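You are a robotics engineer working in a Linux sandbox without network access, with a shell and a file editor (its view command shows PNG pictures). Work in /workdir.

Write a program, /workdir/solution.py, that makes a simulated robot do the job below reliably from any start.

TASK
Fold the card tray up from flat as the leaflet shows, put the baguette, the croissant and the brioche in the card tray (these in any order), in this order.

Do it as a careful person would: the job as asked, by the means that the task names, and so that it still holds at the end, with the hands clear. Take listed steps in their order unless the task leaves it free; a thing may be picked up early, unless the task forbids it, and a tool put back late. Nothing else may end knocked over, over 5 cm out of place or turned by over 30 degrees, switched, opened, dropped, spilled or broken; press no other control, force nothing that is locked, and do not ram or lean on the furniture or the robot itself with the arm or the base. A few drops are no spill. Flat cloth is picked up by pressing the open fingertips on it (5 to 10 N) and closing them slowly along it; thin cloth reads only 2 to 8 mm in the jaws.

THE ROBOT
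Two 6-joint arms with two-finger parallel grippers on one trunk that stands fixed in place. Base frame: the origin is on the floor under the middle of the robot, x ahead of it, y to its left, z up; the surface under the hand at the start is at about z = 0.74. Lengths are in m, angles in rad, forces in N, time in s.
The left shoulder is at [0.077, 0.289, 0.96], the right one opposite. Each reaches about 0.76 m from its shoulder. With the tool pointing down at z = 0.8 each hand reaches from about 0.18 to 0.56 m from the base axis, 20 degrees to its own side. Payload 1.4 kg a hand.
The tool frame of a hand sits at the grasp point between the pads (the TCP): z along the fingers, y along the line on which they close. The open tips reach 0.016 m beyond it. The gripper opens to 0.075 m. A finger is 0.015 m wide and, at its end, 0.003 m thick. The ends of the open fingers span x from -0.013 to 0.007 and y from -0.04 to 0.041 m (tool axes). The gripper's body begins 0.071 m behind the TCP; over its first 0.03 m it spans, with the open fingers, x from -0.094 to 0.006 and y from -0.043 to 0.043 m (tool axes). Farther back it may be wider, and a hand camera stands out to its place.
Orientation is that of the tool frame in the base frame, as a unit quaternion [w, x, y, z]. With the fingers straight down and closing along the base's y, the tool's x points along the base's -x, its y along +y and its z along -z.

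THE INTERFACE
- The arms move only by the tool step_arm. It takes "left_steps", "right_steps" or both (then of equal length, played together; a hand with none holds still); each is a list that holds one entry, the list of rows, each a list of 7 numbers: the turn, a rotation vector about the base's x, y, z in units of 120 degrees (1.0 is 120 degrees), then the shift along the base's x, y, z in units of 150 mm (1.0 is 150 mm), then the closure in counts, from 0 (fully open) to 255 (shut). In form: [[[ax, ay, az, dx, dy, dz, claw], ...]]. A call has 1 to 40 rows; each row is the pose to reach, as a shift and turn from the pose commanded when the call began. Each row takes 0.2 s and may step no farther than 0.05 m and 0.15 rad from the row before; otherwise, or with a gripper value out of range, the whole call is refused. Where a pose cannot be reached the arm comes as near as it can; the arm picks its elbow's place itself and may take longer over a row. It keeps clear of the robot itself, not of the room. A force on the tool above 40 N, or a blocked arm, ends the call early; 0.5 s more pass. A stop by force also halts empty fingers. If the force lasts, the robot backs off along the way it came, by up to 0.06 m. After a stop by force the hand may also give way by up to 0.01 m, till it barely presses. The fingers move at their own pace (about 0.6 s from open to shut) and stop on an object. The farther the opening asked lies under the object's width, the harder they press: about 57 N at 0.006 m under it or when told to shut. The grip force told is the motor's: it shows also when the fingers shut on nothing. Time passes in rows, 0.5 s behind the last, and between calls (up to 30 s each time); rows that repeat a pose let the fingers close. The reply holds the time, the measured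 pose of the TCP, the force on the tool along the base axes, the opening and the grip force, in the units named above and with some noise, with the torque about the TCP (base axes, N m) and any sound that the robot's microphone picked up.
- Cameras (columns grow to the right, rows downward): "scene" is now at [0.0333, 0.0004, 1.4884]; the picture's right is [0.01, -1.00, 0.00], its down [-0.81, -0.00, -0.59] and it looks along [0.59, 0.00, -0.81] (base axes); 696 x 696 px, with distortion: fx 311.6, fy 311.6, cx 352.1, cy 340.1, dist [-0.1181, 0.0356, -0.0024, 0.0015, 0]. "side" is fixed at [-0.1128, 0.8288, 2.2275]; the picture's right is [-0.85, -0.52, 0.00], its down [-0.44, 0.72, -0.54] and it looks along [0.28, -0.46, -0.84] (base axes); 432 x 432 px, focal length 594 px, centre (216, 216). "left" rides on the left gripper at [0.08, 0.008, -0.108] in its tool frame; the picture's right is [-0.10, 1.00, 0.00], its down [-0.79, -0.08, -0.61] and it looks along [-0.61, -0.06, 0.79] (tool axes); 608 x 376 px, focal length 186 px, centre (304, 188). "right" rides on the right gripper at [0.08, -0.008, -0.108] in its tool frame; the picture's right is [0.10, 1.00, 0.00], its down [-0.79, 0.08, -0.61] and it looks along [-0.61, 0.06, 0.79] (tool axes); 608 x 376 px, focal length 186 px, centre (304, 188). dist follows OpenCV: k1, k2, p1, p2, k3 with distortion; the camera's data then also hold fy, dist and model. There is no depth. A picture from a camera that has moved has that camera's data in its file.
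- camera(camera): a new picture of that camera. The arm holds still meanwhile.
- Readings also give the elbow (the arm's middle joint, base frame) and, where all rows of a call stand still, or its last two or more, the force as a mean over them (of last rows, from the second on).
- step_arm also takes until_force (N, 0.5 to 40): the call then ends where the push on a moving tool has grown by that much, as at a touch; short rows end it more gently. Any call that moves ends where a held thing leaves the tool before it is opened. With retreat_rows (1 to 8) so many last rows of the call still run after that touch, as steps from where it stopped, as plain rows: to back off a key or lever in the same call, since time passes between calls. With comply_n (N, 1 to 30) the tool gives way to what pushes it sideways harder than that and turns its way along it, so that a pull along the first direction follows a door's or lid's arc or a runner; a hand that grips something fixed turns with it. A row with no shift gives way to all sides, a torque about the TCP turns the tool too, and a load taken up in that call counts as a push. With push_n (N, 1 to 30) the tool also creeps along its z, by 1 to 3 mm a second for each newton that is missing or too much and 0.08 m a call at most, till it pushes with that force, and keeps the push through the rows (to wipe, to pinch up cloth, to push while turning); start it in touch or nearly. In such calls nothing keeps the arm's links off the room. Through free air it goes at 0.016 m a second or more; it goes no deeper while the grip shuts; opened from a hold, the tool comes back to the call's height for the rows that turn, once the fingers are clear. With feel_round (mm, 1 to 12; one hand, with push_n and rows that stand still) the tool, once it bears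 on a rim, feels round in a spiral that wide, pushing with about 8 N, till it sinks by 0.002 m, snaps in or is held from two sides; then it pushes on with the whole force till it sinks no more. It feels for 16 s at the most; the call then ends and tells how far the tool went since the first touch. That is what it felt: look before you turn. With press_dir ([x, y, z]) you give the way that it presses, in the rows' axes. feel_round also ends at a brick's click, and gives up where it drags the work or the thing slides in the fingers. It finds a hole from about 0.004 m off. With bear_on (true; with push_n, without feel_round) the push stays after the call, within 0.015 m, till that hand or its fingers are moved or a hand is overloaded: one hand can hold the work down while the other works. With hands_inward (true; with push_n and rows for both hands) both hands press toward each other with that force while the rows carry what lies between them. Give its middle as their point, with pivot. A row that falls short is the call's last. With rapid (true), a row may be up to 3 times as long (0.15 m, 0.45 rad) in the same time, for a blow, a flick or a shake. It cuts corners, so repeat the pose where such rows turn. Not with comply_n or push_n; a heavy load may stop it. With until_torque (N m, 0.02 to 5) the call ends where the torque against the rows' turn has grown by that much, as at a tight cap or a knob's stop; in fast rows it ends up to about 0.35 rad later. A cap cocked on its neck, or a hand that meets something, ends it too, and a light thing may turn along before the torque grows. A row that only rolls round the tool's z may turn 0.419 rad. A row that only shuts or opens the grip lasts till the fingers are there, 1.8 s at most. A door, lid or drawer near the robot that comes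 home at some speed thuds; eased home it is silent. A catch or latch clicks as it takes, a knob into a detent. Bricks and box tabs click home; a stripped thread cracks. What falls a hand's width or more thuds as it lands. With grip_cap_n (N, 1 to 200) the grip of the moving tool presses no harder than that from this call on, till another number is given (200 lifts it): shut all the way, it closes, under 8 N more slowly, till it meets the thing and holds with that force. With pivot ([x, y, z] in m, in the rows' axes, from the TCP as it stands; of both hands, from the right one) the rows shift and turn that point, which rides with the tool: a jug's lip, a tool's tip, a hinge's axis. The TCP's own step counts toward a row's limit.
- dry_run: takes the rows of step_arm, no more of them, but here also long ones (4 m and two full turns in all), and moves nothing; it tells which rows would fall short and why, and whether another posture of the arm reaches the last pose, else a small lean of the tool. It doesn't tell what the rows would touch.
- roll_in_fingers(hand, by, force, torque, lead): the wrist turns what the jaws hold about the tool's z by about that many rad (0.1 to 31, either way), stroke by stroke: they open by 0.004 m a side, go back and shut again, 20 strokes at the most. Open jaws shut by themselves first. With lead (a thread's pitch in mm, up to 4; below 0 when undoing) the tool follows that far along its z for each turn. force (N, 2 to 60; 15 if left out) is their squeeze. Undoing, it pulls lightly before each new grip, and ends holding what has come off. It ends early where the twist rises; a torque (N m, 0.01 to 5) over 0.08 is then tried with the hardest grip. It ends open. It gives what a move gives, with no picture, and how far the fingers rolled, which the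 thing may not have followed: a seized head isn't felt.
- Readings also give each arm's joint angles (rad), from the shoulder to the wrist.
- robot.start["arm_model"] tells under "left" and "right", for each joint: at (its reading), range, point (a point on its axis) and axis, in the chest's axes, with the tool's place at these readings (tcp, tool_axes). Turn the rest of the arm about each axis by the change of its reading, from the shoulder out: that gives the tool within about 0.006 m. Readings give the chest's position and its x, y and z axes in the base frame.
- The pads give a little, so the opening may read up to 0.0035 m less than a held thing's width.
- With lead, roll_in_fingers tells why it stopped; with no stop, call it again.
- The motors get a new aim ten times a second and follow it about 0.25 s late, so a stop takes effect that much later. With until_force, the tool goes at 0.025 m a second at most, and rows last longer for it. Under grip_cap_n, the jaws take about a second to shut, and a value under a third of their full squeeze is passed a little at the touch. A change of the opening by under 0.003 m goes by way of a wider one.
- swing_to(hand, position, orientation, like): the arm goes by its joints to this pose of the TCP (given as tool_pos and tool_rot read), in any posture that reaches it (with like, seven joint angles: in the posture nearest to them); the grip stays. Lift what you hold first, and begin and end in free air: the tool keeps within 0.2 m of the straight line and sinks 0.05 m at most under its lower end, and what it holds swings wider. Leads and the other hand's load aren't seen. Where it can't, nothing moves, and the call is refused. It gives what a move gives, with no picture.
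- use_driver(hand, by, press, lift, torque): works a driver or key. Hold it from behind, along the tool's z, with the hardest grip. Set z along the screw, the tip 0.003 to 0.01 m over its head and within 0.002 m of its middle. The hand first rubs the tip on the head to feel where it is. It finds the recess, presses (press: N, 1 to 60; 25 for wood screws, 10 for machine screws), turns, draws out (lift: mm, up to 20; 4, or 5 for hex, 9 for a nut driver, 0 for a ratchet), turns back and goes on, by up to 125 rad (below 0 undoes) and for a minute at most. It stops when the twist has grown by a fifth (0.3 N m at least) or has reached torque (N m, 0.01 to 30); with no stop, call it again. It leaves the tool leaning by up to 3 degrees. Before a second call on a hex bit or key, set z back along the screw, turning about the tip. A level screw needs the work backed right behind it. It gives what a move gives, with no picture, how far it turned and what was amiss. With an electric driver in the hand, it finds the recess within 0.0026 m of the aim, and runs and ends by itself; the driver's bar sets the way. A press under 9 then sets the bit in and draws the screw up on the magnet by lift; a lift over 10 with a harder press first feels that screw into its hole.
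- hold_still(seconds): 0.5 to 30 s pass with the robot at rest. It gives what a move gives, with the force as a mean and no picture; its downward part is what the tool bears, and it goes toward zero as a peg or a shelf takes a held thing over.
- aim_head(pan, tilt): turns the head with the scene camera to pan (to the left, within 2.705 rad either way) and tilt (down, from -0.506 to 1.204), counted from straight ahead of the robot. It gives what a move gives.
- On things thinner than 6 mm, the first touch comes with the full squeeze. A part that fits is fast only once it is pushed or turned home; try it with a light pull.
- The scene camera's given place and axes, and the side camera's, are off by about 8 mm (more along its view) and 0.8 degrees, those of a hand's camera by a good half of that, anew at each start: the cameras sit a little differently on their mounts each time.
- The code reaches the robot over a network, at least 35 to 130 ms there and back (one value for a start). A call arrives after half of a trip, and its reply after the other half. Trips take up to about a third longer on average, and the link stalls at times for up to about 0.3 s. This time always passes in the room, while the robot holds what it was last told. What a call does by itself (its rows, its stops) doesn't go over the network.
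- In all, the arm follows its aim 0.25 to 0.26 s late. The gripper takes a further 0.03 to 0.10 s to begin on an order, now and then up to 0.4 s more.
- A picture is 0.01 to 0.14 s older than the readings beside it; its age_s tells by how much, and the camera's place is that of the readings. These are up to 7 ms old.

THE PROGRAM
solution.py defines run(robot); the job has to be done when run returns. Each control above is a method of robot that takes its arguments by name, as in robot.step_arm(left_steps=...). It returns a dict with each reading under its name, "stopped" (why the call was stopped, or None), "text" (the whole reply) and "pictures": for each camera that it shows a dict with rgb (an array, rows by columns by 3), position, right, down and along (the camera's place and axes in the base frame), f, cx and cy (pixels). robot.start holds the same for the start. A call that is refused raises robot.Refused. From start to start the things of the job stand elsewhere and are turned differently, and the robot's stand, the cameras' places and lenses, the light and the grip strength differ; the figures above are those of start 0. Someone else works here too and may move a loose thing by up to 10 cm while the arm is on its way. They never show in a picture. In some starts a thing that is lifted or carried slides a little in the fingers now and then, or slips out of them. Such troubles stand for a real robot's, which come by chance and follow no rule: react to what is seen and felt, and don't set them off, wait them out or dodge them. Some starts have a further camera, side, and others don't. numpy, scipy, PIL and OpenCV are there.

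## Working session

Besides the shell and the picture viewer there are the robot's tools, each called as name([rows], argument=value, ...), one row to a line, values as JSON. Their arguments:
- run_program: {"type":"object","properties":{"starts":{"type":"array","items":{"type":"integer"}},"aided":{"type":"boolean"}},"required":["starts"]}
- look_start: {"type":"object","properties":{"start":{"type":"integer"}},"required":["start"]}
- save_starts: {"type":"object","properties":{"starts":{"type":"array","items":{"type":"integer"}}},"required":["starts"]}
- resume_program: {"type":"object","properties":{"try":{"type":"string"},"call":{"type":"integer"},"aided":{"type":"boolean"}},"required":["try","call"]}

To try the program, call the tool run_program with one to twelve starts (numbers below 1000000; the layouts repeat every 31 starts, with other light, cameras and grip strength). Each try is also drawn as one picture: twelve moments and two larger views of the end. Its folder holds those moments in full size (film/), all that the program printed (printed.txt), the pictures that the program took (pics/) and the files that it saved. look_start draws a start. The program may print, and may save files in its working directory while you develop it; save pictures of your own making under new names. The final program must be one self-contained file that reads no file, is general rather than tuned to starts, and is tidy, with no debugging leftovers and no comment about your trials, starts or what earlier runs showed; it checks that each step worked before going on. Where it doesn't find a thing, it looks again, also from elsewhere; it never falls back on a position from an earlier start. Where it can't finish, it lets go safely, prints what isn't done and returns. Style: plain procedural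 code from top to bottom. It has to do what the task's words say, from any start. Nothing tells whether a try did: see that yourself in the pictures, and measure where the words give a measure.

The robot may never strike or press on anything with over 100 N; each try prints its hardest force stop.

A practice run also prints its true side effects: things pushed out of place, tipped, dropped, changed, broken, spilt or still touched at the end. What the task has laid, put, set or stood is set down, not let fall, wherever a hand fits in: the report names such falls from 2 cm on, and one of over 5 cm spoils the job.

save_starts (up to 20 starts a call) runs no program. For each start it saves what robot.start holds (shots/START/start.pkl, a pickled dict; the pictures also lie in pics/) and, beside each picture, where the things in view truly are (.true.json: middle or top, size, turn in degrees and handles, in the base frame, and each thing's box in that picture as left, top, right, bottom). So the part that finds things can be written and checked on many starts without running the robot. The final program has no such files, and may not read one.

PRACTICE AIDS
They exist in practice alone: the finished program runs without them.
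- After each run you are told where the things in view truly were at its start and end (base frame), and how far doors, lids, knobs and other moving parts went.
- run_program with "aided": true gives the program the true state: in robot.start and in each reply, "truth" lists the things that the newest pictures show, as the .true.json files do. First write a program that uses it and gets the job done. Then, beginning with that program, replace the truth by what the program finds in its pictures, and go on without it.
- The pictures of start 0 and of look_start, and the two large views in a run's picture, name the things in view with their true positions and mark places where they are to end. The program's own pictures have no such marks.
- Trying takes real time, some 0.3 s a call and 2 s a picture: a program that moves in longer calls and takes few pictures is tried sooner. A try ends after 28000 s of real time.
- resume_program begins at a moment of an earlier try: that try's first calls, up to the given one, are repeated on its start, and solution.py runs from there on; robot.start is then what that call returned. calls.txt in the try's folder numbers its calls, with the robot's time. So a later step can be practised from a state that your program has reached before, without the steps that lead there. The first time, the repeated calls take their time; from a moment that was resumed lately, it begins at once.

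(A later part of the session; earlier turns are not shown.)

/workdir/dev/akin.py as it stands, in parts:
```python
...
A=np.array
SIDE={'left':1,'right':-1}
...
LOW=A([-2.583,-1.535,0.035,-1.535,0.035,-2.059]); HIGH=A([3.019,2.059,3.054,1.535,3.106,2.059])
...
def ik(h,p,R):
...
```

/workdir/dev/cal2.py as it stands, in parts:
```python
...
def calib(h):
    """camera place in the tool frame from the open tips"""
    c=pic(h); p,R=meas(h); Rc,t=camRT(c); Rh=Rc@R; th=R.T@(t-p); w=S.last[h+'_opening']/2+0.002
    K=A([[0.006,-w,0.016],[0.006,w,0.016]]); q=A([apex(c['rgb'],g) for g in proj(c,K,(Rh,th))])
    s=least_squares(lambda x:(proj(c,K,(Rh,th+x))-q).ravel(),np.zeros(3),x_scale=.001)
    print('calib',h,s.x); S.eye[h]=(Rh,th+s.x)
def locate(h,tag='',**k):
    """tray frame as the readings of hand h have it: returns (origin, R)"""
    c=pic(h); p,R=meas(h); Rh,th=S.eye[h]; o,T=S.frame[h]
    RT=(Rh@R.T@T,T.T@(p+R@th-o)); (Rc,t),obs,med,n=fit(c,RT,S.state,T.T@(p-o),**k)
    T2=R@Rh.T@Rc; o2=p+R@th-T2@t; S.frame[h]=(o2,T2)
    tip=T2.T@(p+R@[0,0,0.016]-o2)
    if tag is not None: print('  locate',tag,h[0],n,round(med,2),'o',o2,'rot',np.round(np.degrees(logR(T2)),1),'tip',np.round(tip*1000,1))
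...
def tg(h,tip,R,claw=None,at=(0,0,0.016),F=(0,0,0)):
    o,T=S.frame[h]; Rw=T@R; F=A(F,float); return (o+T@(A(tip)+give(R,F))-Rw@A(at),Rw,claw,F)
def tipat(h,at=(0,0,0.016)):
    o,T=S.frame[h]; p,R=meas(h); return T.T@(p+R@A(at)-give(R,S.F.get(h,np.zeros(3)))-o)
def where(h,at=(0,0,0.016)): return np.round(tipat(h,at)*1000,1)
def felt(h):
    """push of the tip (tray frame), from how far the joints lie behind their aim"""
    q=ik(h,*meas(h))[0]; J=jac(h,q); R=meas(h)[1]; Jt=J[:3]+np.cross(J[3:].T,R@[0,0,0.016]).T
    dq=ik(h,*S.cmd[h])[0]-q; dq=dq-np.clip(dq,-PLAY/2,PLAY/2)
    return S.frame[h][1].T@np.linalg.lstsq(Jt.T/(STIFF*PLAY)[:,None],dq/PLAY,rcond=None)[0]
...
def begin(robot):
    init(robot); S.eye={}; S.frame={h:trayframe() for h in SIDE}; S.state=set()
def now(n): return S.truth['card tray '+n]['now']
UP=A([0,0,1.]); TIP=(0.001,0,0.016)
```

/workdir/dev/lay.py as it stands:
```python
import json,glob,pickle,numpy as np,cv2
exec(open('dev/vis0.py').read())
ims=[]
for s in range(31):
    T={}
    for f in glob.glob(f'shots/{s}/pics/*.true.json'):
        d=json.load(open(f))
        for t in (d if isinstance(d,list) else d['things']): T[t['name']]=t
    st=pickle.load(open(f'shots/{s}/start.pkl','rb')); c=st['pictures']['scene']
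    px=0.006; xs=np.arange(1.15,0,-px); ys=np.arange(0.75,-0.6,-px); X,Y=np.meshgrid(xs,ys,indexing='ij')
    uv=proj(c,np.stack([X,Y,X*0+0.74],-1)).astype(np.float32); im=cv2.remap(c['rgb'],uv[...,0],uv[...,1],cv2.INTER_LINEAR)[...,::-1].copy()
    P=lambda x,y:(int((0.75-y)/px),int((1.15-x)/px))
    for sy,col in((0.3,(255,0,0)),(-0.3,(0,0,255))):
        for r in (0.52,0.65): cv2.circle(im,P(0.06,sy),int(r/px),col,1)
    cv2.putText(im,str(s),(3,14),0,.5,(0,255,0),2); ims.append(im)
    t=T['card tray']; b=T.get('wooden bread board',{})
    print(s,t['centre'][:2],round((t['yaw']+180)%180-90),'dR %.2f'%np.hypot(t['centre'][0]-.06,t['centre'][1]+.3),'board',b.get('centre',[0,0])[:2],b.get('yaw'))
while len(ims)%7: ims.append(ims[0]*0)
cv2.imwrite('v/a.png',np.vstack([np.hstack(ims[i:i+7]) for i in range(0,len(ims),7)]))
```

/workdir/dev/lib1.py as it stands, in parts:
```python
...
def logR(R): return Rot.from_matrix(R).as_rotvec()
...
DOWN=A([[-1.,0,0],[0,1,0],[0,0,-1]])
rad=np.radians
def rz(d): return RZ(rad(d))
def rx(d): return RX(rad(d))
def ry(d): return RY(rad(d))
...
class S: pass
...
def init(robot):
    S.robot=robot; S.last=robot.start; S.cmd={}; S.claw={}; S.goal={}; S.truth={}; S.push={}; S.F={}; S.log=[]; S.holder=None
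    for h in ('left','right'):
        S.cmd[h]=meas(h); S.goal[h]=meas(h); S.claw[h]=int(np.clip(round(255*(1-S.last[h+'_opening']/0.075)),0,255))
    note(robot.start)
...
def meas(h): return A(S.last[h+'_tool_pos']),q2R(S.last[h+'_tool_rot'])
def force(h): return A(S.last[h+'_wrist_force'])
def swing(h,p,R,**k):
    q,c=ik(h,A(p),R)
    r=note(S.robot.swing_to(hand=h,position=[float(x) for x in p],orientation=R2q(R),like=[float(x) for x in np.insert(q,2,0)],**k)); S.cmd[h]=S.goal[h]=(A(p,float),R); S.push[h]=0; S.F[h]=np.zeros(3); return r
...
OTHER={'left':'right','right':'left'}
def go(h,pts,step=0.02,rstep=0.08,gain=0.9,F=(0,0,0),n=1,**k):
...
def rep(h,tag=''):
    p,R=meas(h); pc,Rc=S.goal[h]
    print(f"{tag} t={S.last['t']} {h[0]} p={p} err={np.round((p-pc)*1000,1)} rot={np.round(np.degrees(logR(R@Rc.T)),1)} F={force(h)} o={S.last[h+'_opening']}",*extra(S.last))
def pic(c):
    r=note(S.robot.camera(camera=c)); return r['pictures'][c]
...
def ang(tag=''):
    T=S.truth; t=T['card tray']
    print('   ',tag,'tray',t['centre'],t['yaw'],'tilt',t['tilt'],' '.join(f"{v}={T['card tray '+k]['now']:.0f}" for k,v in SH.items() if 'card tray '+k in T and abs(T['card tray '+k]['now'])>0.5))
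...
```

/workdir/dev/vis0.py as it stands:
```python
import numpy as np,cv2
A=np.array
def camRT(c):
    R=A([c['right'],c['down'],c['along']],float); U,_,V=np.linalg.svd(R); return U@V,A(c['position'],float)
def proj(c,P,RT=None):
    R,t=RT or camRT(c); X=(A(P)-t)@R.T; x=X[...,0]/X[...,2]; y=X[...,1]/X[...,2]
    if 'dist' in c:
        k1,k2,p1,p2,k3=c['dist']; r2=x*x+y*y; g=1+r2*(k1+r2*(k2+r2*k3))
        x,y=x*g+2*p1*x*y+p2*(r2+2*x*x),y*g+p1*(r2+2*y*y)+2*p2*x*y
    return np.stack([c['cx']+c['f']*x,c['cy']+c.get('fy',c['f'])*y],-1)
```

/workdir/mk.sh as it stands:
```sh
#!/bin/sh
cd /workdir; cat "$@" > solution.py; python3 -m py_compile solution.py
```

run_program(starts=[20], aided=true)

```text
start 20: the program ran to its end; ended at 34 s after 28 calls; force stops 0; side effects: card tray is still touched; picture: runs/027_start20/film.png
truly, at the start (base frame, m): card tray middle [0.389, 0.123, 0.741], turned -83.0 degrees; baguette middle [0.581, -0.311, 0.77], turned 173.0 degrees; card tray inside top [0.393, 0.123, 0.742], turned -83.0 degrees; croissant middle [0.407, -0.291, 0.771], turned 173.0 degrees; brioche middle [0.499, -0.271, 0.78], turned 173.0 degrees; card tray front wall middle [0.279, 0.109, 0.741], turned to 0.0 degrees (shut 90.0, open 0.0); card tray right front ear middle [0.3, -0.038, 0.741], turned to 0.0 degrees (shut 90.0, open 0.0); wooden bread board middle [0.494, -0.301, 0.746], turned 173.0 degrees; card tray right outer wall middle [0.406, -0.009, 0.741], turned to 0.0 degrees (shut 90.0, open 0.0); card tray right wall top middle [0.409, -0.033, 0.741], turned to 0.0 degrees (shut 90.0, open 0.0); card tray right inner wall middle [0.412, -0.057, 0.741], turned to 0.0 degrees (shut 90.0, open 0.0); card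 tray left front ear middle [0.262, 0.256, 0.741], turned to 0.0 degrees (shut 90.0, open 0.0); card tray left outer wall middle [0.372, 0.255, 0.741], turned to 0.0 degrees (shut 90.0, open 0.0); card tray left wall top middle [0.369, 0.279, 0.741], turned to 0.0 degrees (shut 90.0, open 0.0); card tray back wall middle [0.499, 0.137, 0.741], turned to 0.0 degrees (shut 90.0, open 0.0); card tray right back ear middle [0.516, -0.01, 0.741], turned to 0.0 degrees (shut 90.0, open 0.0)
truly, at the end (base frame, m): card tray middle [0.386, 0.122, 0.741], turned -81.0 degrees; baguette middle [0.581, -0.311, 0.77], turned 173.0 degrees; card tray inside top [0.389, 0.122, 0.742], turned -81.0 degrees; croissant middle [0.407, -0.291, 0.771], turned 173.0 degrees; brioche middle [0.499, -0.271, 0.78], turned 173.0 degrees; card tray right outer wall middle [0.407, -0.009, 0.741], turned to 0.5 degrees (shut 90.0, open 0.0); card tray right wall top middle [0.411, -0.033, 0.741], turned to -0.0 degrees (shut 90.0, open 0.0); card tray back wall middle [0.495, 0.14, 0.741], turned to 0.0 degrees (shut 90.0, open 0.0); card tray front wall middle [0.276, 0.104, 0.741], turned to 0.4 degrees (shut 90.0, open 0.0); card tray right inner wall middle [0.415, -0.057, 0.742], turned to -0.0 degrees (shut 90.0, open 0.0); card tray right front ear middle [0.302, -0.042, 0.741], turned to 0.4 degrees (shut 90.0, open 0.0); card tray right back ear middle [0.517, -0.006, 0.741], turned to 0.6 degrees (shut 90.0, open 0.0); card tray left back ear middle [0.469, 0.286, 0.741], turned to 0.1 degrees (shut 90.0, open 0.0); card tray left outer wall middle [0.364, 0.253, 0.741], turned to 0.3 degrees (shut 90.0, open 0.0); card tray left wall top middle [0.36, 0.277, 0.741], turned to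 -0.1 degrees (shut 90.0, open 0.0); card tray left inner wall middle [0.356, 0.301, 0.741], turned to -0.0 degrees (shut 90.0, open 0.0)
truly, parts that move: card tray front wall turns from 90 (shut) to 0 (open) degrees: 0 at the start, 0 to 0.4 on the way, 0.4 at the end; card tray right front ear turns from 90 (shut) to 0 (open) degrees: 0 at the start, 0 to 0.4 on the way, 0.4 at the end; card tray right outer wall turns from 90 (shut) to 0 (open) degrees: 0 at the start, 0 to 0.5 on the way, 0.5 at the end; card tray right wall top turns from 90 (shut) to 0 (open) degrees: 0 at the start, 0 to 0 on the way, -0 at the end; card tray right inner wall turns from 90 (shut) to 0 (open) degrees: 0 at the start, 0 to 0 on the way, -0 at the end; card tray left front ear turns from 90 (shut) to 0 (open) degrees: 0 at the start, 0 to 0 on the way, 0 at the end; card tray left outer wall turns from 90 (shut) to 0 (open) degrees: 0 at the start, 0 to 0.4 on the way, 0.3 at the end; card tray left wall top turns from 90 (shut) to 0 (open) degrees: 0 at the start, -0.1 to 0 on the way, -0.1 at the end
calib left [ 0.0011  0.0005 -0.0039]
  locate  l 200 0.08 o [0.3888 0.1242 0.7411] rot [ 0.9 -0.1 10.1] tip [-28.3   0.9 120.2]
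hold t=12.6 r p=[0.3929 0.0699 0.7522] err=[-2.3 -2.5  3.1] rot=[1.  1.  0.1] F=[-0.7 -1.8 21.5] o=0.0
  locate  l 133 0.09 o [0.3881 0.1194 0.7415] rot [ 0.9  0.3 10.1] tip [103.8  51.7  35.5]
   down [139.1  51.1  -0.4] [ 0.2  0.1 -6.8] 0.0
   push [136.4  47.8  -1.8] [-10.9  -0.8  -0.2] 0.0
   8 f=3.0 -> 3 (-0) d,z=20,0 F=[-6.8  3.5] [-4.7  2.  14.4] [ -3.6 -45.2   4.8]
   11 f=3.9 -> 177 (0) d,z=-18,3 F=[-0.   1.3] [-3.4 -1.3 15.5] [ -3.3 -45.4   4.7]
   let go [137.5  50.7  20.9] [-0.   0.5 -0.7] 0.0
   low [136.4  49.7   2.4] [ 0.1  0.4 -2.1] 0.0
   push [131.2  49.   -1.5] [-6.3 -0.6  1.3] 0.0
   26 f=3.0 -> 15 (0) d,z=42,-1 F=[-8.6  4.5] [-5.  -2.  16.8] [ -2.3 -45.4   4.8]
   26 f=4.5 -> 60 (0) d,z=7,1 F=[-3.5  1. ] [-5.3 -1.2 16.2] [ -2.5 -45.6   4.6]
   74 f=2.5 -> 105 (0) d,z=-6,24 F=[0.5 1.1] [ 1.2  0.4 17.4] [ -2.8 -43.4   5. ]
   119 f=0.5 -> 135 (0) d,z=-21,23 F=[0.4 1.8] [ 0.4 -1.5 17.1] [ -2.3 -43.2   4.7]
   149 f=0.0 -> 160 (0) d,z=-31,13 F=[0.1 2.4] [-1.  -2.6 17.1] [ -2.2 -43.1   4.7]
   174 f=0.0 -> 177 (0) d,z=-34,4 F=[ 0.1 -0.2] [ 0.  -2.8 17.5] [ -2.2 -43.1   4.7]
   done [101.7  48.7  76.5] [-0.2 -0.2  3.2] 0.0
     tray [0.386, 0.122, 0.741] -81.0 tilt 0 RBe=1
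```

```bash
cd /workdir; cat > dev/m2.py <<'E'
def hold(h):
    s=SIDE[h]; R=rx(-s*30)@DOWN; hp=A([0,s*0.03,0])
    swing(h,*tg(h,hp+[0,s*0.02,0.1],R)[:2]); go(h,[tg(h,hp+[0,0,0.012],R,255)]); go(h,[tg(h,hp+[0,0,0.001],R,255,F=(0,0,-19))],n=5); rep(h,'hold'); S.holder=h; S.hold=19; S.goal[h]=meas(h)[0],S.goal[h][1]
def polar(a): return A([np.cos(rad(a)),np.sin(rad(a))])
def wall(h,sv):
    name='back wall' if sv>0 else 'front wall'; n=A([sv,0,0.]); R=ry(sv*2)@rz(-90)@DOWN; H,L=0.0885,0.0442; at=(0.001,sv*-0.0025,0.016); u=0.05
    def P(d,z,fn=0,fz=0): return tg(h,n*(H+d)+[0,u,z],R,255,at,n*fn+UP*fz)
    def st(tag): print('  ',tag,where(h,at),felt(h).round(1),now(name),force(OTHER[h]))
    go(h,[P(L+0.01,0.08)]); go(h,[P(L+0.008,0.03)]); locate(h); S.state.add(('wall',sv))
    go(h,[P(L+0.007,0.006),P(L+0.007,-0.001,0,-5)],n=3); st('down')
    o,T=S.frame[h]; S.frame[h]=(o+T@UP*(tipat(h,at)[2]+0.001),T)
    go(h,[P(L,-0.001,-15,-3)],n=5); st('push')
    a=0; fz=0
    for i in range(20):
        b=a+3
        go(h,[P(L*np.cos(rad(b)),L*np.sin(rad(b))-0.001,-15,fz)],n=2); st(f'{b:.0f} {fz:.1f}')
        d,z=tipat(h,at)[[0,2]]; a2=np.degrees(np.arcsin(np.clip((z+.001)/L,0,1)))
        fz=min(fz+np.clip((a+4-a2)*0.35,-2,1.3),8); a=a2
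        if a>55 or abs(d)-H<0.01: break
    go(h,[P(L*0.7,L*0.7),P(L+0.006,0.03)],n=3); st('let go')
def run(robot):
    try: main(robot)
    except Stop: pass
def main(robot):
    begin(robot); h='left'
    swing('right',[0.25,-0.4,0.95],DOWN)
    swing(h,*tg(h,[-0.03,0,0.12],DOWN)[:2]); go(h,[(None,None,0)]*2); calib(h); locate(h)
    go(h,[tg(h,[0.05,0.12,0.1],rz(-90)@DOWN,255)])
    hold('right')
    wall(h,1); pic('scene'); ang(); pic(h)
E
./mk.sh dev/akin.py dev/lib1.py dev/vis0.py dev/vis2.py dev/cal2.py dev/m2.py
```

```text
(no output)
```

run_program(starts=[20], aided=true)

```text
start 20: the program ran to its end; ended at 21 s after 16 calls; force stops 1, the hardest at 40 N; side effects: none; picture: runs/028_start20/film.png
truly, at the start (base frame, m): card tray middle [0.389, 0.123, 0.741], turned -83.0 degrees; baguette middle [0.581, -0.311, 0.77], turned 173.0 degrees; card tray inside top [0.393, 0.123, 0.742], turned -83.0 degrees; croissant middle [0.407, -0.291, 0.771], turned 173.0 degrees; brioche middle [0.499, -0.271, 0.78], turned 173.0 degrees; card tray front wall middle [0.279, 0.109, 0.741], turned to 0.0 degrees (shut 90.0, open 0.0); card tray right front ear middle [0.3, -0.038, 0.741], turned to 0.0 degrees (shut 90.0, open 0.0); wooden bread board middle [0.494, -0.301, 0.746], turned 173.0 degrees; card tray right outer wall middle [0.406, -0.009, 0.741], turned to 0.0 degrees (shut 90.0, open 0.0); card tray right wall top middle [0.409, -0.033, 0.741], turned to 0.0 degrees (shut 90.0, open 0.0); card tray right inner wall middle [0.412, -0.057, 0.741], turned to 0.0 degrees (shut 90.0, open 0.0); card tray left front ear middle [0.262, 0.256, 0.741], turned to 0.0 degrees (shut 90.0, open 0.0); card tray left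 outer wall middle [0.372, 0.255, 0.741], turned to 0.0 degrees (shut 90.0, open 0.0); card tray left wall top middle [0.369, 0.279, 0.741], turned to 0.0 degrees (shut 90.0, open 0.0); card tray back wall middle [0.499, 0.137, 0.741], turned to 0.0 degrees (shut 90.0, open 0.0); card tray right back ear middle [0.516, -0.01, 0.741], turned to 0.0 degrees (shut 90.0, open 0.0)
truly, at the end (base frame, m): card tray middle [0.383, 0.118, 0.741], turned -80.0 degrees; baguette middle [0.581, -0.311, 0.77], turned 173.0 degrees; card tray inside top [0.387, 0.119, 0.742], turned -80.0 degrees; croissant middle [0.407, -0.291, 0.771], turned 173.0 degrees; brioche middle [0.499, -0.271, 0.78], turned 173.0 degrees; card tray back wall middle [0.492, 0.138, 0.741], turned to 0.7 degrees (shut 90.0, open 0.0); card tray right outer wall middle [0.407, -0.012, 0.741], turned to 0.7 degrees (shut 90.0, open 0.0); card tray left back ear middle [0.465, 0.283, 0.741], turned to 0.2 degrees (shut 90.0, open 0.0); card tray front wall middle [0.275, 0.099, 0.741], turned to 0.1 degrees (shut 90.0, open 0.0); card tray right wall top middle [0.411, -0.036, 0.742], turned to -0.0 degrees (shut 90.0, open 0.0); card tray right inner wall middle [0.415, -0.06, 0.742], turned to -0.0 degrees (shut 90.0, open 0.0); card tray right back ear middle [0.517, -0.008, 0.742], turned to 1.0 degrees (shut 90.0, open 0.0); card tray left outer wall middle [0.36, 0.249, 0.741], turned to 0.3 degrees (shut 90.0, open 0.0); card tray right front ear middle [0.302, -0.046, 0.741], turned to 0.4 degrees (shut 90.0, open 0.0); card tray left wall top middle [0.356, 0.273, 0.741], turned to -0.0 degrees (shut 90.0, open 0.0); card tray left inner wall middle [0.352, 0.297, 0.741], turned to -0.0 degrees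 (shut 90.0, open 0.0)
truly, parts that move: card tray front wall turns from 90 (shut) to 0 (open) degrees: 0 at the start, 0 to 0.1 on the way, 0.1 at the end; card tray right front ear turns from 90 (shut) to 0 (open) degrees: 0 at the start, 0 to 0.4 on the way, 0.4 at the end; card tray right outer wall turns from 90 (shut) to 0 (open) degrees: 0 at the start, 0 to 0.7 on the way, 0.7 at the end; card tray right wall top turns from 90 (shut) to 0 (open) degrees: 0 at the start, 0 to 0 on the way, -0 at the end; card tray right inner wall turns from 90 (shut) to 0 (open) degrees: 0 at the start, 0 to 0 on the way, -0 at the end; card tray left front ear turns from 90 (shut) to 0 (open) degrees: 0 at the start, 0 to 0 on the way, 0 at the end; card tray left outer wall turns from 90 (shut) to 0 (open) degrees: 0 at the start, 0 to 0.3 on the way, 0.3 at the end; card tray left wall top turns from 90 (shut) to 0 (open) degrees: 0 at the start, 0 to 0 on the way, -0 at the end
calib left [ 0.0013  0.0005 -0.004 ]
  locate  l 199 0.08 o [0.3885 0.1242 0.7412] rot [ 0.9 -0.1 10.1] tip [-28.1   0.8 120.1]
hold t=12.6 r p=[0.3915 0.0803 0.7519] err=[-2.5 -1.7  3.6] rot=[1.5 1.5 0.3] F=[-1.9 -3.2 23.1] o=0.0
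  locate  l 109 0.07 o [0.3902 0.1198 0.7406] rot [ 0.8  0.1 10.4] tip [141.8  55.9  31.9]
   down [137.4  49.4  -0.2] [ 0.3 -0.1 -6.2] 0.0 [ 2.  -1.  18.3]
   push [136.2  48.1  -1.8] [-15.   -0.8  -0.6] -0.0 [-9.1 -2.7 17.7]
   3 0.0 [136.8  48.1  -2. ] [-15.9  -0.7   6.2] 0.0 [-8.3 -2.9 17.9]
  STOP stopped in row 1 (right hand): the force on the tool passed its limit at 40 N (the readings are from after the stop); the commanded pose is now the measured one
```

```bash
cd /workdir; ls runs/028_start20 runs/028_start20/film; tail -4 runs/028_start20/calls.txt | cut -c1-300
```

```text
runs/028_start20:
calls.txt
film
film.png
pics
printed.txt
solution.py

runs/028_start20/film:
00_0s.png
01_0s.png
02_8s.png
03_8s.png
04_8s.png
05_15s.png
06_15s.png
07_20s.png
08_20s.png
09_20s.png
10_21s.png
11_21s.png
13 17.8 s step_arm
14 19.4 s step_arm
15 20.4 s step_arm
16 21.1 s step_arm
```

View /workdir/runs/028_start20/film.png

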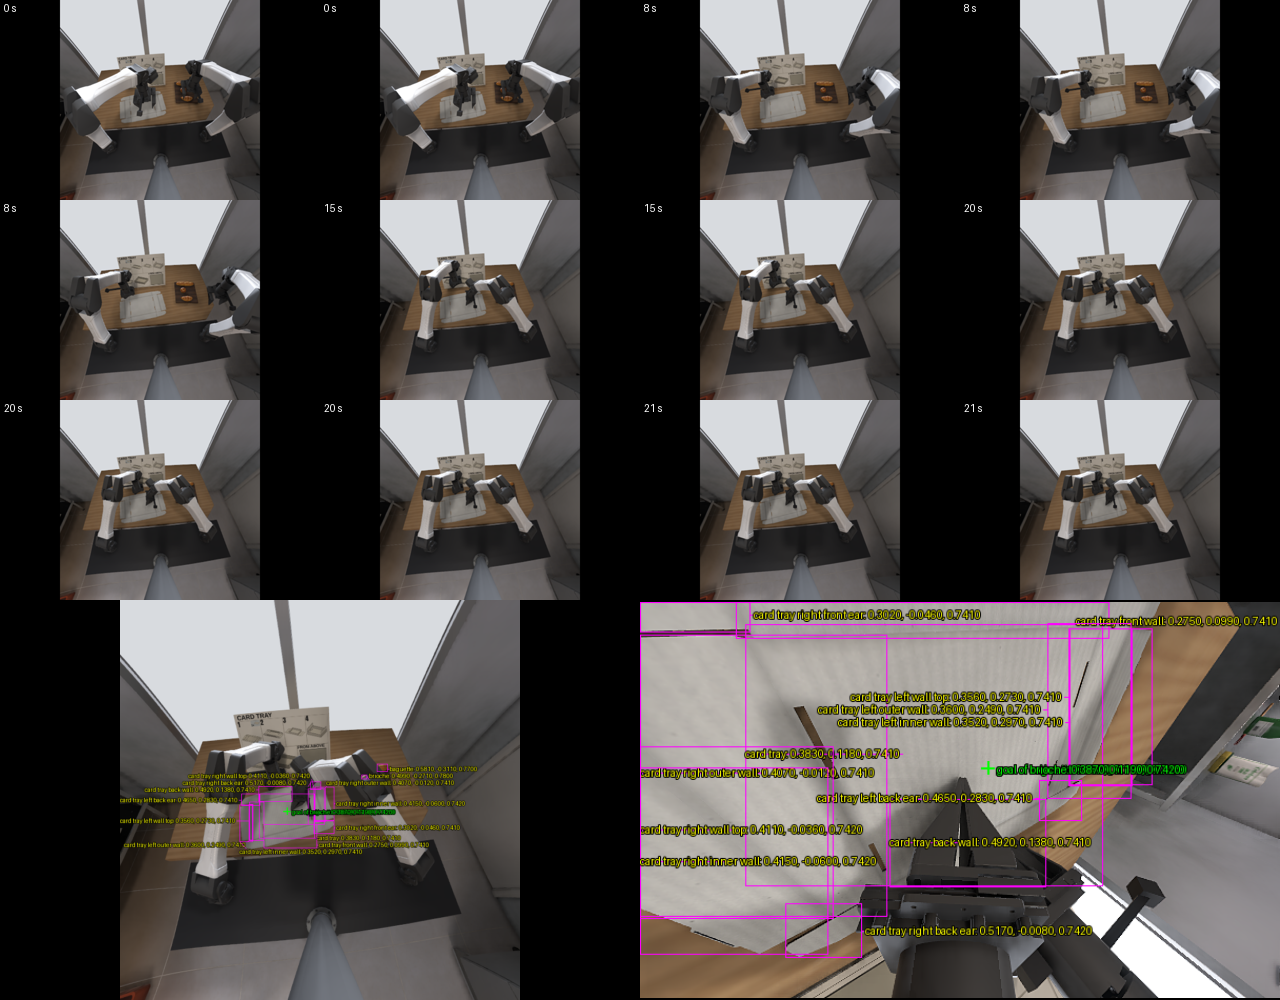

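```bash
cd /workdir; python3 -c "
import cv2,numpy as np
ims=[cv2.resize(cv2.imread('runs/028_start20/film/'+f)[200:470,170:470],None,fx=2.3,fy=2.3,interpolation=cv2.INTER_CUBIC) for f in ('09_20s.png','11_21s.png')]
cv2.imwrite('v/a.png',np.hstack(ims))"
```

```text
(no output)
```

View /workdir/v/a.png

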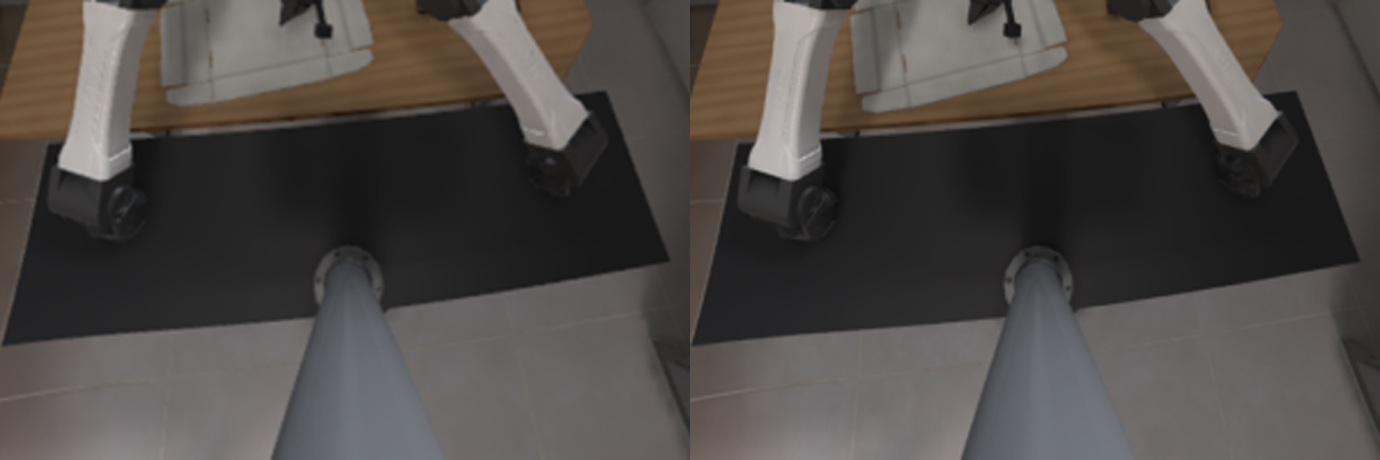

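```bash
cd /workdir; cat > dev/feas.py <<'E'
exec(open('dev/akin.py').read());exec(open('dev/lib1.py').read())
def side(h,lean): s=SIDE[h]; return rx(-s*lean)@rz(-90*s)@DOWN
def flat(h,lean): return rx(-SIDE[h]*lean)@DOWN
def poses():
    P={}
    for h,s in SIDE.items():
        P[h[0]+'H']=(h,[s*0.097,s*0.0,0],side(h,20))
        P[h[0]+'P']=(h,[s*0.142,s*0.03,0],side(h,0))
        P[h[0]+'L']=(h,[s*0.06,s*0.03,0.16],side(h,0))
        P[h[0]+'F']=(h,[s*0.14,s*0.04,0],side(h,20))
        P[h[0]+'G']=(h,[s*0.03,s*0.04,0],side(h,20))
        P[h[0]+'h']=(h,[0,s*0.03,0],flat(h,30))
        P[h[0]+'p']=(h,[0,s*0.212,0],flat(h,0))
        P[h[0]+'o']=(h,[0,s*0.08,0.08],flat(h,0))
        for sv in (1,-1): P[h[0]+'e'+'+-'[sv<0]]=(h,[sv*0.07,s*0.06,0.03],side(h,20))
    return P
def ok(h,p,R):
    q,c=ik(h,p-R@[0,0,.016],R); return c<0.985 and (q>LOW+.05).all() and (q<HIGH-.05).all()
if __name__=='__main__':
  for y in np.arange(0.32,-0.05,-0.04):
    print(f'{y:.2f}',end=' ')
    for x in (0.33,0.36,0.39,0.42,0.45):
        print(f"|{' '.join(k for k,(h,p,R) in poses().items() if not ok(h,A([x,y,0.741])+p,R)):30s}",end='')
    print()
E
python3 dev/feas.py; python3 dev/lay.py | awk '{printf "%s; ", $0} END {print ""}' | sed 's/dR [0-9.]* //g'
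```

```text
0.32 |le- rH rP rL rF rG rh ro re+ re-|rH rP rL rF rG rh rp ro re+ re-|rH rP rL rF rG rh rp ro re+ re-|rH rP rL rF rG rh rp ro re+ re-|lF rH rP rL rF rG rh rp ro re+ re-
0.28 |rH rP rL rG ro re+            |rH rP rL rG rh ro re+         |rH rP rL rG rh ro re+ re-     |rH rP rL rF rG rh rp ro re+ re-|lP lF rH rP rL rF rG rh rp ro re+ re-
0.24 |rP rL ro re+                  |rH rP rL ro re+               |rH rP rL rG ro re+            |rH rP rL rG rh ro re+         |lP rH rP rL rG rh rp ro re+ re-
0.20 |rL ro                         |rP rL ro re+                  |rP rL ro re+                  |rP rL ro re+                  |lP rH rP rL rG rh ro re+      
0.16 |rL                            |rL                            |rL ro re+                     |rL ro re+                     |lP rP rL ro re+               
0.12 |rL                            |rL                            |rL                            |lP rL ro re+                  |lP lL lF rL ro re+            
0.08 |                              |                              |                              |lP lL rL                      |lP lL lF rL ro re+            
0.04 |                              |                              |lP                            |lP lL                         |lP lL lF rL                   
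0.00 |                              |lP                            |lP lL                         |lP lL lF                      |lH lP lL lF                   
-0.04 |lP lL                         |lP lL                         |lP lL lF                      |lH lP lL lF                   |lH lP lL lF                   
0 [0.397, 0.194] -11 board [0.465, -0.233] -10.0; 1 [0.413, 0.098] 6 board [0, 0] None; 2 [0.482, 0.202] -5 board [0.463, -0.238] -121.0; 3 [0.419, 0.308] -14 board [0, 0] None; 4 [0.522, 0.214] -15 board [0, 0] None; 5 [0.48, 0.07] 7 board [0, 0] None; 6 [0.498, 0.243] 25 board [0, 0] None; 7 [0.507, 0.244] 27 board [0.469, -0.224] 167.0; 8 [0.503, 0.098] 2 board [0, 0] None; 9 [0.427, 0.175] -6 board [0, 0] None; 10 [0.423, 0.191] 1 board [0, 0] None; 11 [0.407, 0.211] -25 board [0.377, -0.237] 28.0; 12 [0.428, 0.195] -15 board [0.469, -0.194] 21.0; 13 [0.461, 0.179] -29 board [0.42, -0.228] 3.0; 14 [0.397, 0.146] -14 board [0.433, -0.244] -107.0; 15 [0.513, 0.246] -23 board [0.556, -0.34] 157.0; 16 [0.471, 0.235] 14 board [0, 0] None; 17 [0.447, 0.291] -31 board [0.548, -0.268] -163.0; 18 [0.434, 0.227] 10 board [0, 0] None; 19 [0.473, 0.135] -30 board [0, 0] None; 20 [0.389, 0.123] 7 board [0.494, -0.301] 173.0; 21 [0.416, 0.199] -9 board [0.491, -0.241] 3.0; 22 [0.374, 0.143] -32 board [0, 0] None; 23 [0.502, 0.284] -8 board [0.489, -0.06] 98.0; 24 [0.517, 0.196] -20 board [0.55, -0.273] -19.0; 25 [0.36, 0.242] 19 board [0.441, -0.254] 31.0; 26 [0.43, 0.119] -13 board [0.451, -0.347] -89.0; 27 [0.529, 0.374] -7 board [0, 0] None; 28 [0.447, 0.168] -9 board [0, 0] None; 29 [0.523, 0.311] 26 board [0, 0] None; 30 [0.422, 0.143] 27 board [0, 0] None; 
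```

View /workdir/v/a.png

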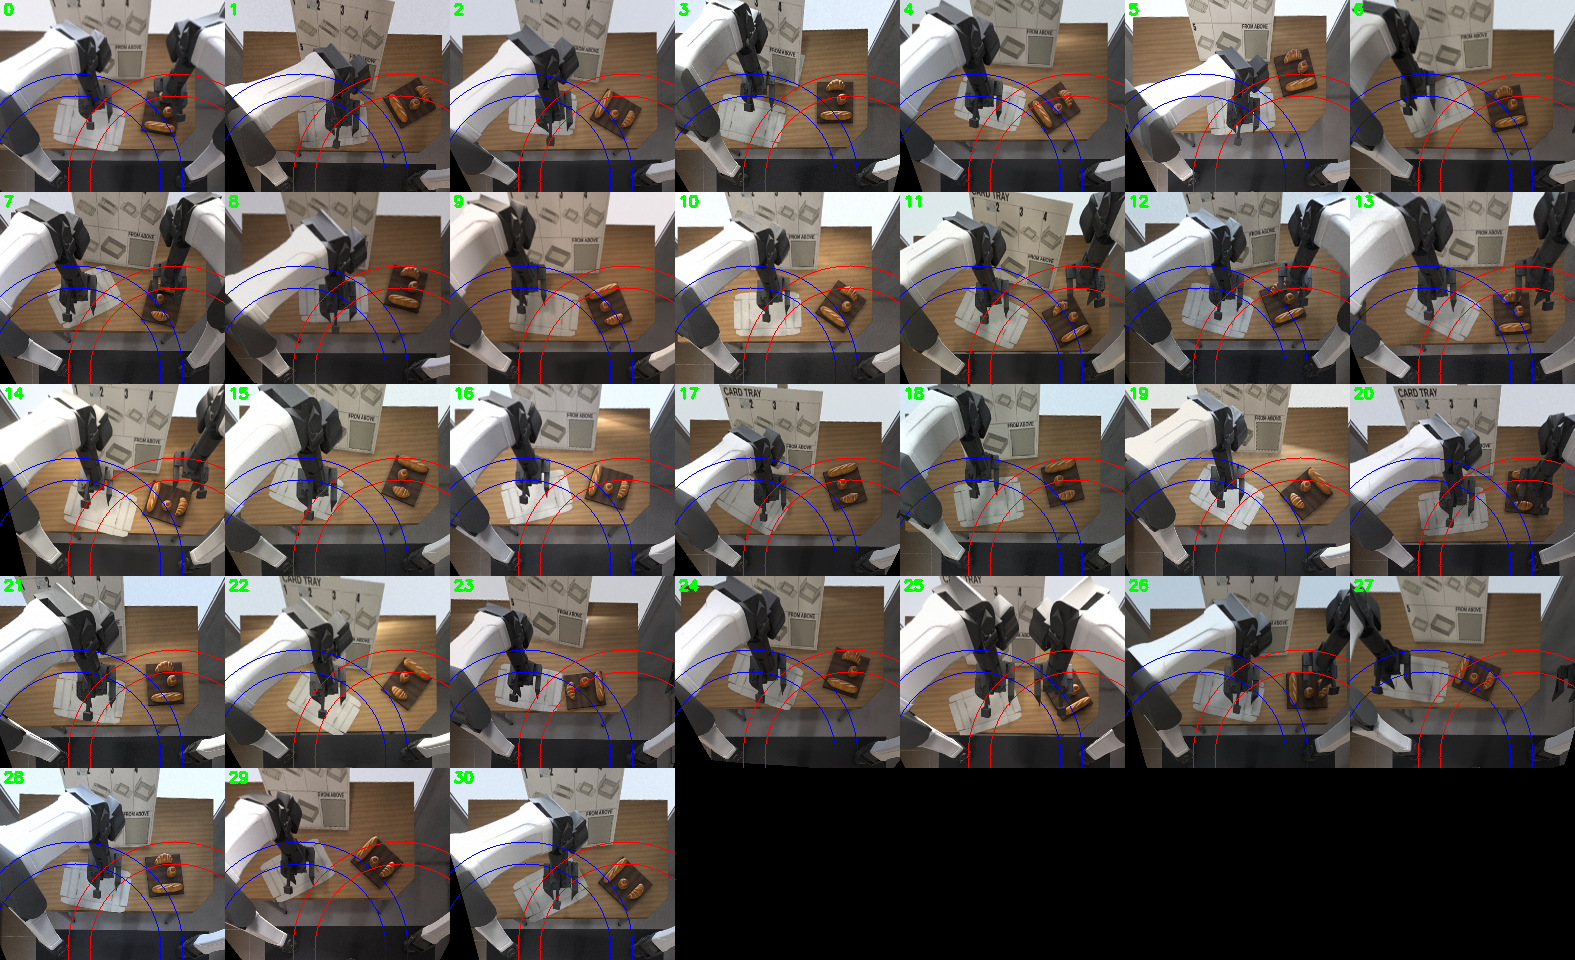

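```bash
cd /workdir; cat > dev/m3.py <<'E'
def polar(a): return A([np.cos(rad(a)),np.sin(rad(a))])
def side(h,lean=0): s=SIDE[h]; return rx(-s*lean)@rz(-90*s)@DOWN
def within(h,p,R,*_):
    q,c=ik(h,p,R); return c<0.975 and (q>LOW+.06).all() and (q<HIGH-.06).all()
def leaned(h,tips,options):
    for R in options:
        if all(within(h,*tg(h,t,R)) for t in tips): return R
    print('no lean reaches',h,tips); return options[-1]
def hold(h,hp,R,N=19):
    hp=A(hp,float); go(h,[tg(h,hp+[0,0,0.07],R,255)]); go(h,[tg(h,hp+[0,0,0.03],R,255)]); locate(h)
    go(h,[tg(h,hp+[0,0,0.008],R,255)]); go(h,[tg(h,hp+[0,0,0.001],R,255,F=(0,0,-N))],n=5); print('hold',where(h),force(h))
    S.holder=h; S.hold=N; S.goal[h]=meas(h)[0],S.goal[h][1]
def unhold():
    h=S.holder; S.holder=None; p,R=S.goal[h]
    go(h,[(p,R,None,(0,0,-5))],n=3); go(h,[(p+[0,0,0.01],R)],n=6); go(h,[(p+[0,0,0.08],R)])
def touch(h,P,d,at):
    go(h,[P(d,0.006),P(d,-0.001,0,-5)],n=3)
    o,T=S.frame[h]; z=tipat(h,at)[2]; S.frame[h]=(o+T@UP*(z+0.001),T); print('   down',where(h,at),round(z*1000,1))
H,L=0.0885,0.0442
NAME={1:'back wall',-1:'front wall'}
def lever(sv):
    h='left'; n=A([-sv,0,0.]); R=side(h); at=(0.001,sv*0.0025,0.016); u=0.02; r=2*H+L
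    hp=[sv*(H+0.008),u-0.02,0]
    def P(d,z,fn=0,fz=0): return tg(h,n*(d-H)+[0,u,z],R,255,at,n*fn+UP*fz)
    def st(tag): print('  ',tag,where(h,at),felt(h).round(1),now(NAME[sv]),now(NAME[-sv]),S.truth['card tray']['tilt'],force(OTHER[h]))
    go(h,[P(r+0.01,0.08)]); locate(h)
    hold('right',hp,leaned('right',[hp,A(hp)+UP*0.07],[ry(-b)@side('right',a) for a,b in((20,0),(30,0),(30,10),(30,20))]))
    go(h,[P(r+0.008,0.03)]); locate(h)
    touch(h,P,r+0.007,at)
    go(h,[P(r,-0.001,-7,-2)],n=4); st('push')
    arc=lambda a,fn=-7,fz=1: P(r*np.cos(rad(a)),r*np.sin(rad(a))-0.001,fn,fz)
    go(h,[arc(a) for a in (0,.5,1,1.5,2,3,4,6,8,10)]); st(10)
    go(h,[arc(a,-6,0) for a in range(13,26,3)]); st(25)
    go(h,[arc(a,-5,-1) for a in range(28,41,3)]); st(40); pic('scene')
    go(h,[arc(a,-4,-1) for a in range(36,11,-4)]); st(12)
    go(h,[P(r+0.012,0.04)],n=3); st('off'); go(h,[P(r+0.012,0.09)])
    unhold(); st('free'); S.state.add(('wall',sv))
def run(robot):
    try: main(robot)
    except Stop: pass
def main(robot):
    begin(robot)
    swing('right',[0.3,-0.25,0.92],DOWN)
    for h in SIDE: go(h,[(None,None,0)]*2); calib(h)
    h='left'
    swing(h,*tg(h,[-0.1,0.1,0.1],side(h))[:2])
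    swing('right',*tg('right',[0.09,-0.1,0.1],side('right',30))[:2])
    lever(1); pic('scene'); ang()
    go('right',[tg('right',[0,-0.17,0.1],side('right',30))]); go(h,[tg(h,[0,0.1,0.1],side(h)),tg(h,[0.13,0.06,0.09],side(h))])
    lever(-1); pic('scene'); ang(); pic(h)
E
./mk.sh dev/akin.py dev/lib1.py dev/vis0.py dev/vis2.py dev/cal2.py dev/m3.py
```

```text
(no output)
```

run_program(starts=[20], aided=true)

```text
start 20: the program ran to its end; ended at 24 s after 23 calls; force stops 1, the hardest at 54 N; side effects: card tray is still touched; card tray front is still touched; picture: runs/029_start20/film.png
truly, at the start (base frame, m): card tray middle [0.389, 0.123, 0.741], turned -83.0 degrees; baguette middle [0.581, -0.311, 0.77], turned 173.0 degrees; card tray inside top [0.393, 0.123, 0.742], turned -83.0 degrees; croissant middle [0.407, -0.291, 0.771], turned 173.0 degrees; brioche middle [0.499, -0.271, 0.78], turned 173.0 degrees; card tray front wall middle [0.279, 0.109, 0.741], turned to 0.0 degrees (shut 90.0, open 0.0); card tray right front ear middle [0.3, -0.038, 0.741], turned to 0.0 degrees (shut 90.0, open 0.0); wooden bread board middle [0.494, -0.301, 0.746], turned 173.0 degrees; card tray right outer wall middle [0.406, -0.009, 0.741], turned to 0.0 degrees (shut 90.0, open 0.0); card tray right wall top middle [0.409, -0.033, 0.741], turned to 0.0 degrees (shut 90.0, open 0.0); card tray right inner wall middle [0.412, -0.057, 0.741], turned to 0.0 degrees (shut 90.0, open 0.0); card tray left front ear middle [0.262, 0.256, 0.741], turned to 0.0 degrees (shut 90.0, open 0.0); card tray left outer wall middle [0.372, 0.255, 0.741], turned to 0.0 degrees (shut 90.0, open 0.0); card tray left wall top middle [0.369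, 0.279, 0.741], turned to 0.0 degrees (shut 90.0, open 0.0); card tray back wall middle [0.499, 0.137, 0.741], turned to 0.0 degrees (shut 90.0, open 0.0); card tray right back ear middle [0.516, -0.01, 0.741], turned to 0.0 degrees (shut 90.0, open 0.0)
truly, at the end (base frame, m): card tray middle [0.389, 0.116, 0.741], turned -83.0 degrees; baguette middle [0.581, -0.311, 0.77], turned 173.0 degrees; card tray inside top [0.393, 0.117, 0.742], turned -83.0 degrees; croissant middle [0.407, -0.291, 0.771], turned 173.0 degrees; brioche middle [0.499, -0.271, 0.78], turned 173.0 degrees; card tray front wall middle [0.28, 0.103, 0.741], turned to -0.1 degrees (shut 90.0, open 0.0); card tray back wall middle [0.499, 0.129, 0.741], turned to 1.0 degrees (shut 90.0, open 0.0); card tray left front ear middle [0.264, 0.251, 0.742], turned to 1.2 degrees (shut 90.0, open 0.0); card tray right outer wall middle [0.405, -0.016, 0.741], turned to 0.0 degrees (shut 90.0, open 0.0); card tray right back ear middle [0.515, -0.018, 0.741], turned to 0.1 degrees (shut 90.0, open 0.0); card tray left outer wall middle [0.374, 0.248, 0.741], turned to 0.0 degrees (shut 90.0, open 0.0); card tray right front ear middle [0.298, -0.043, 0.742], turned to 1.0 degrees (shut 90.0, open 0.0); card tray left back ear middle [0.48, 0.276, 0.741], turned to 0.1 degrees (shut 90.0, open 0.0); card tray right wall top middle [0.408, -0.04, 0.741], turned to -0.0 degrees (shut 90.0, open 0.0); card tray left wall top middle [0.371, 0.273, 0.741], turned to 0.0 degrees (shut 90.0, open 0.0); card tray right inner wall middle [0.411, -0.064, 0.741], turned to -0.0 degrees (shut 90.0, open 0.0)
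truly, parts that move: card tray front wall turns from 90 (shut) to 0 (open) degrees: 0 at the start, -0.1 to 2.3 on the way, -0.1 at the end; card tray right front ear turns from 90 (shut) to 0 (open) degrees: 0 at the start, 0 to 1 on the way, 1 at the end; card tray right outer wall turns from 90 (shut) to 0 (open) degrees: 0 at the start, 0 to 0.2 on the way, 0 at the end; card tray right wall top turns from 90 (shut) to 0 (open) degrees: 0 at the start, 0 to 0 on the way, -0 at the end; card tray right inner wall turns from 90 (shut) to 0 (open) degrees: 0 at the start, 0 to 0 on the way, -0 at the end; card tray left front ear turns from 90 (shut) to 0 (open) degrees: 0 at the start, 0 to 1.2 on the way, 1.2 at the end; card tray left outer wall turns from 90 (shut) to 0 (open) degrees: 0 at the start, 0 to 0.1 on the way, 0 at the end; card tray left wall top turns from 90 (shut) to 0 (open) degrees: 0 at the start, 0 to 0 on the way, 0 at the end
calib left [ 0.0009  0.0008 -0.0036]
calib right [-0.0155  0.0091  0.017 ]
  locate  l 119 0.08 o [0.3874 0.1304 0.7427] rot [ 0.2 -0.1  9.8] tip [-144.1   16.9   77.6]
  locate  r 111 0.09 o [0.3851 0.1437 0.7278] rot [-0.9 -1.9 11.3] tip [ 92.3 -33.1  36.5]
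  NOTE right hand out of reach, approached as far as the arm can: row 2 (row 2: the arm would meet the other arm; short by 0.004 m and 0.017 rad)
  NOTE right hand out of reach, approached as far as the arm can: row 3 (row 3: the arm would meet the other arm; short by 0.027 m and 0.052 rad)
hold [ 95.5 -14.4  23. ] [3.3 3.2 9.1]
  locate  l 84 0.1 o [0.3854 0.1309 0.7428] rot [ 0.5 -0.2 10.2] tip [-144.1   23.7   29.5]
   down [-143.9   23.8   -1. ] -0.1
   push [-133.3   24.6   -1.4] [ 5.5 -0.3 -1.2] 0.1 0.1 0 [6.9 5.2 4.2]
  NOTE left hand out of reach, approached as far as the arm can: row 6 (row 6: the arm would meet the other arm; short by 0.005 m and 0.0 rad)
   10 [-132.3   24.1    8.9] [ 2.9 -0.7 27.3] 2.3 2.2 2 [7.1 5.1 4.2]
  NOTE left hand out of reach, approached as far as the arm can: row 1 (row 1: the arm would meet the other arm; short by 0.007 m and 0.017 rad)
   25 [-131.1   23.7   11.8] [-1.7  1.5 67.6] 2.9 2.3 3 [-0.4 -0.2  4.7]
  NOTE left hand out of reach, approached as far as the arm can: row 1 (row 1: the arm would meet the other arm; short by 0.006 m and 0.017 rad)
   40 [-130.1   23.1   14.1] [-3.5  5.7 90.8] 3.5 2.3 3 [2.8 2.2 3.8]
  STOP stopped in row 7 (left hand): the force on the tool passed its limit at 54 N (the readings are from after the stop); the commanded pose is now the measured one
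```

```bash
cd /workdir; cat > dev/e16.py <<'E'
import re
def run(robot):
    init(robot); S.frame={h:(np.zeros(3),np.eye(3)) for h in SIDE}; rng=np.random.default_rng(1); out=[]
    swing('right',[0.3,-0.32,0.92],DOWN)
    for k in range(14):
        while True:
            p=A([rng.uniform(.25,.5),rng.uniform(.1,.22),rng.uniform(.83,.88)]); R=rx(-rng.uniform(0,25))@rz(rng.choice([0,-90,-90]))@DOWN
            q,c=ik('left',p,R)
            if c<.97 and (q>LOW+.1).all() and (q<HIGH-.1).all(): break
        swing('left',p,R); ql=ik('left',*meas('left'))[0]
        for j in range(28):
            while True:
                Q=ry(-rng.uniform(0,20))@rx(rng.uniform(0,40))@rz(rng.choice([0,90]))@DOWN
                e=A([rng.uniform(.25,.5),p[1]+0.02,p[2]+rng.uniform(-.08,.05)]); path=[e-[0,0.008*i,0] for i in range(37,-1,-1)]
                qs=[ik('right',x,Q) for x in path]; good=[c<.98 and (q>LOW+.03).all() and (q<HIGH-.03).all() for q,c in qs]
                m=good.index(False) if False in good else len(good)
                if m>24: break
            p0,R0=S.cmd['right']; rows=[[float(x) for x in list(logR(Q@R0.T)/rad(120))+list((x-p0)/0.15)]+[0] for x in path[:m]]
            t=robot.dry_run(right_steps=[rows])['text']
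            if k==0 and j<3: print(t[:500])
            g=re.search(r'row (\d+)[^\n]*?other arm',t)
            out.append((ql,[q for q,c in qs[:m]],t))
    pickle.dump(out,open('probe.pkl','wb'))
E
./mk.sh dev/akin.py dev/lib1.py dev/e16.py
```

```text
(no output)
```

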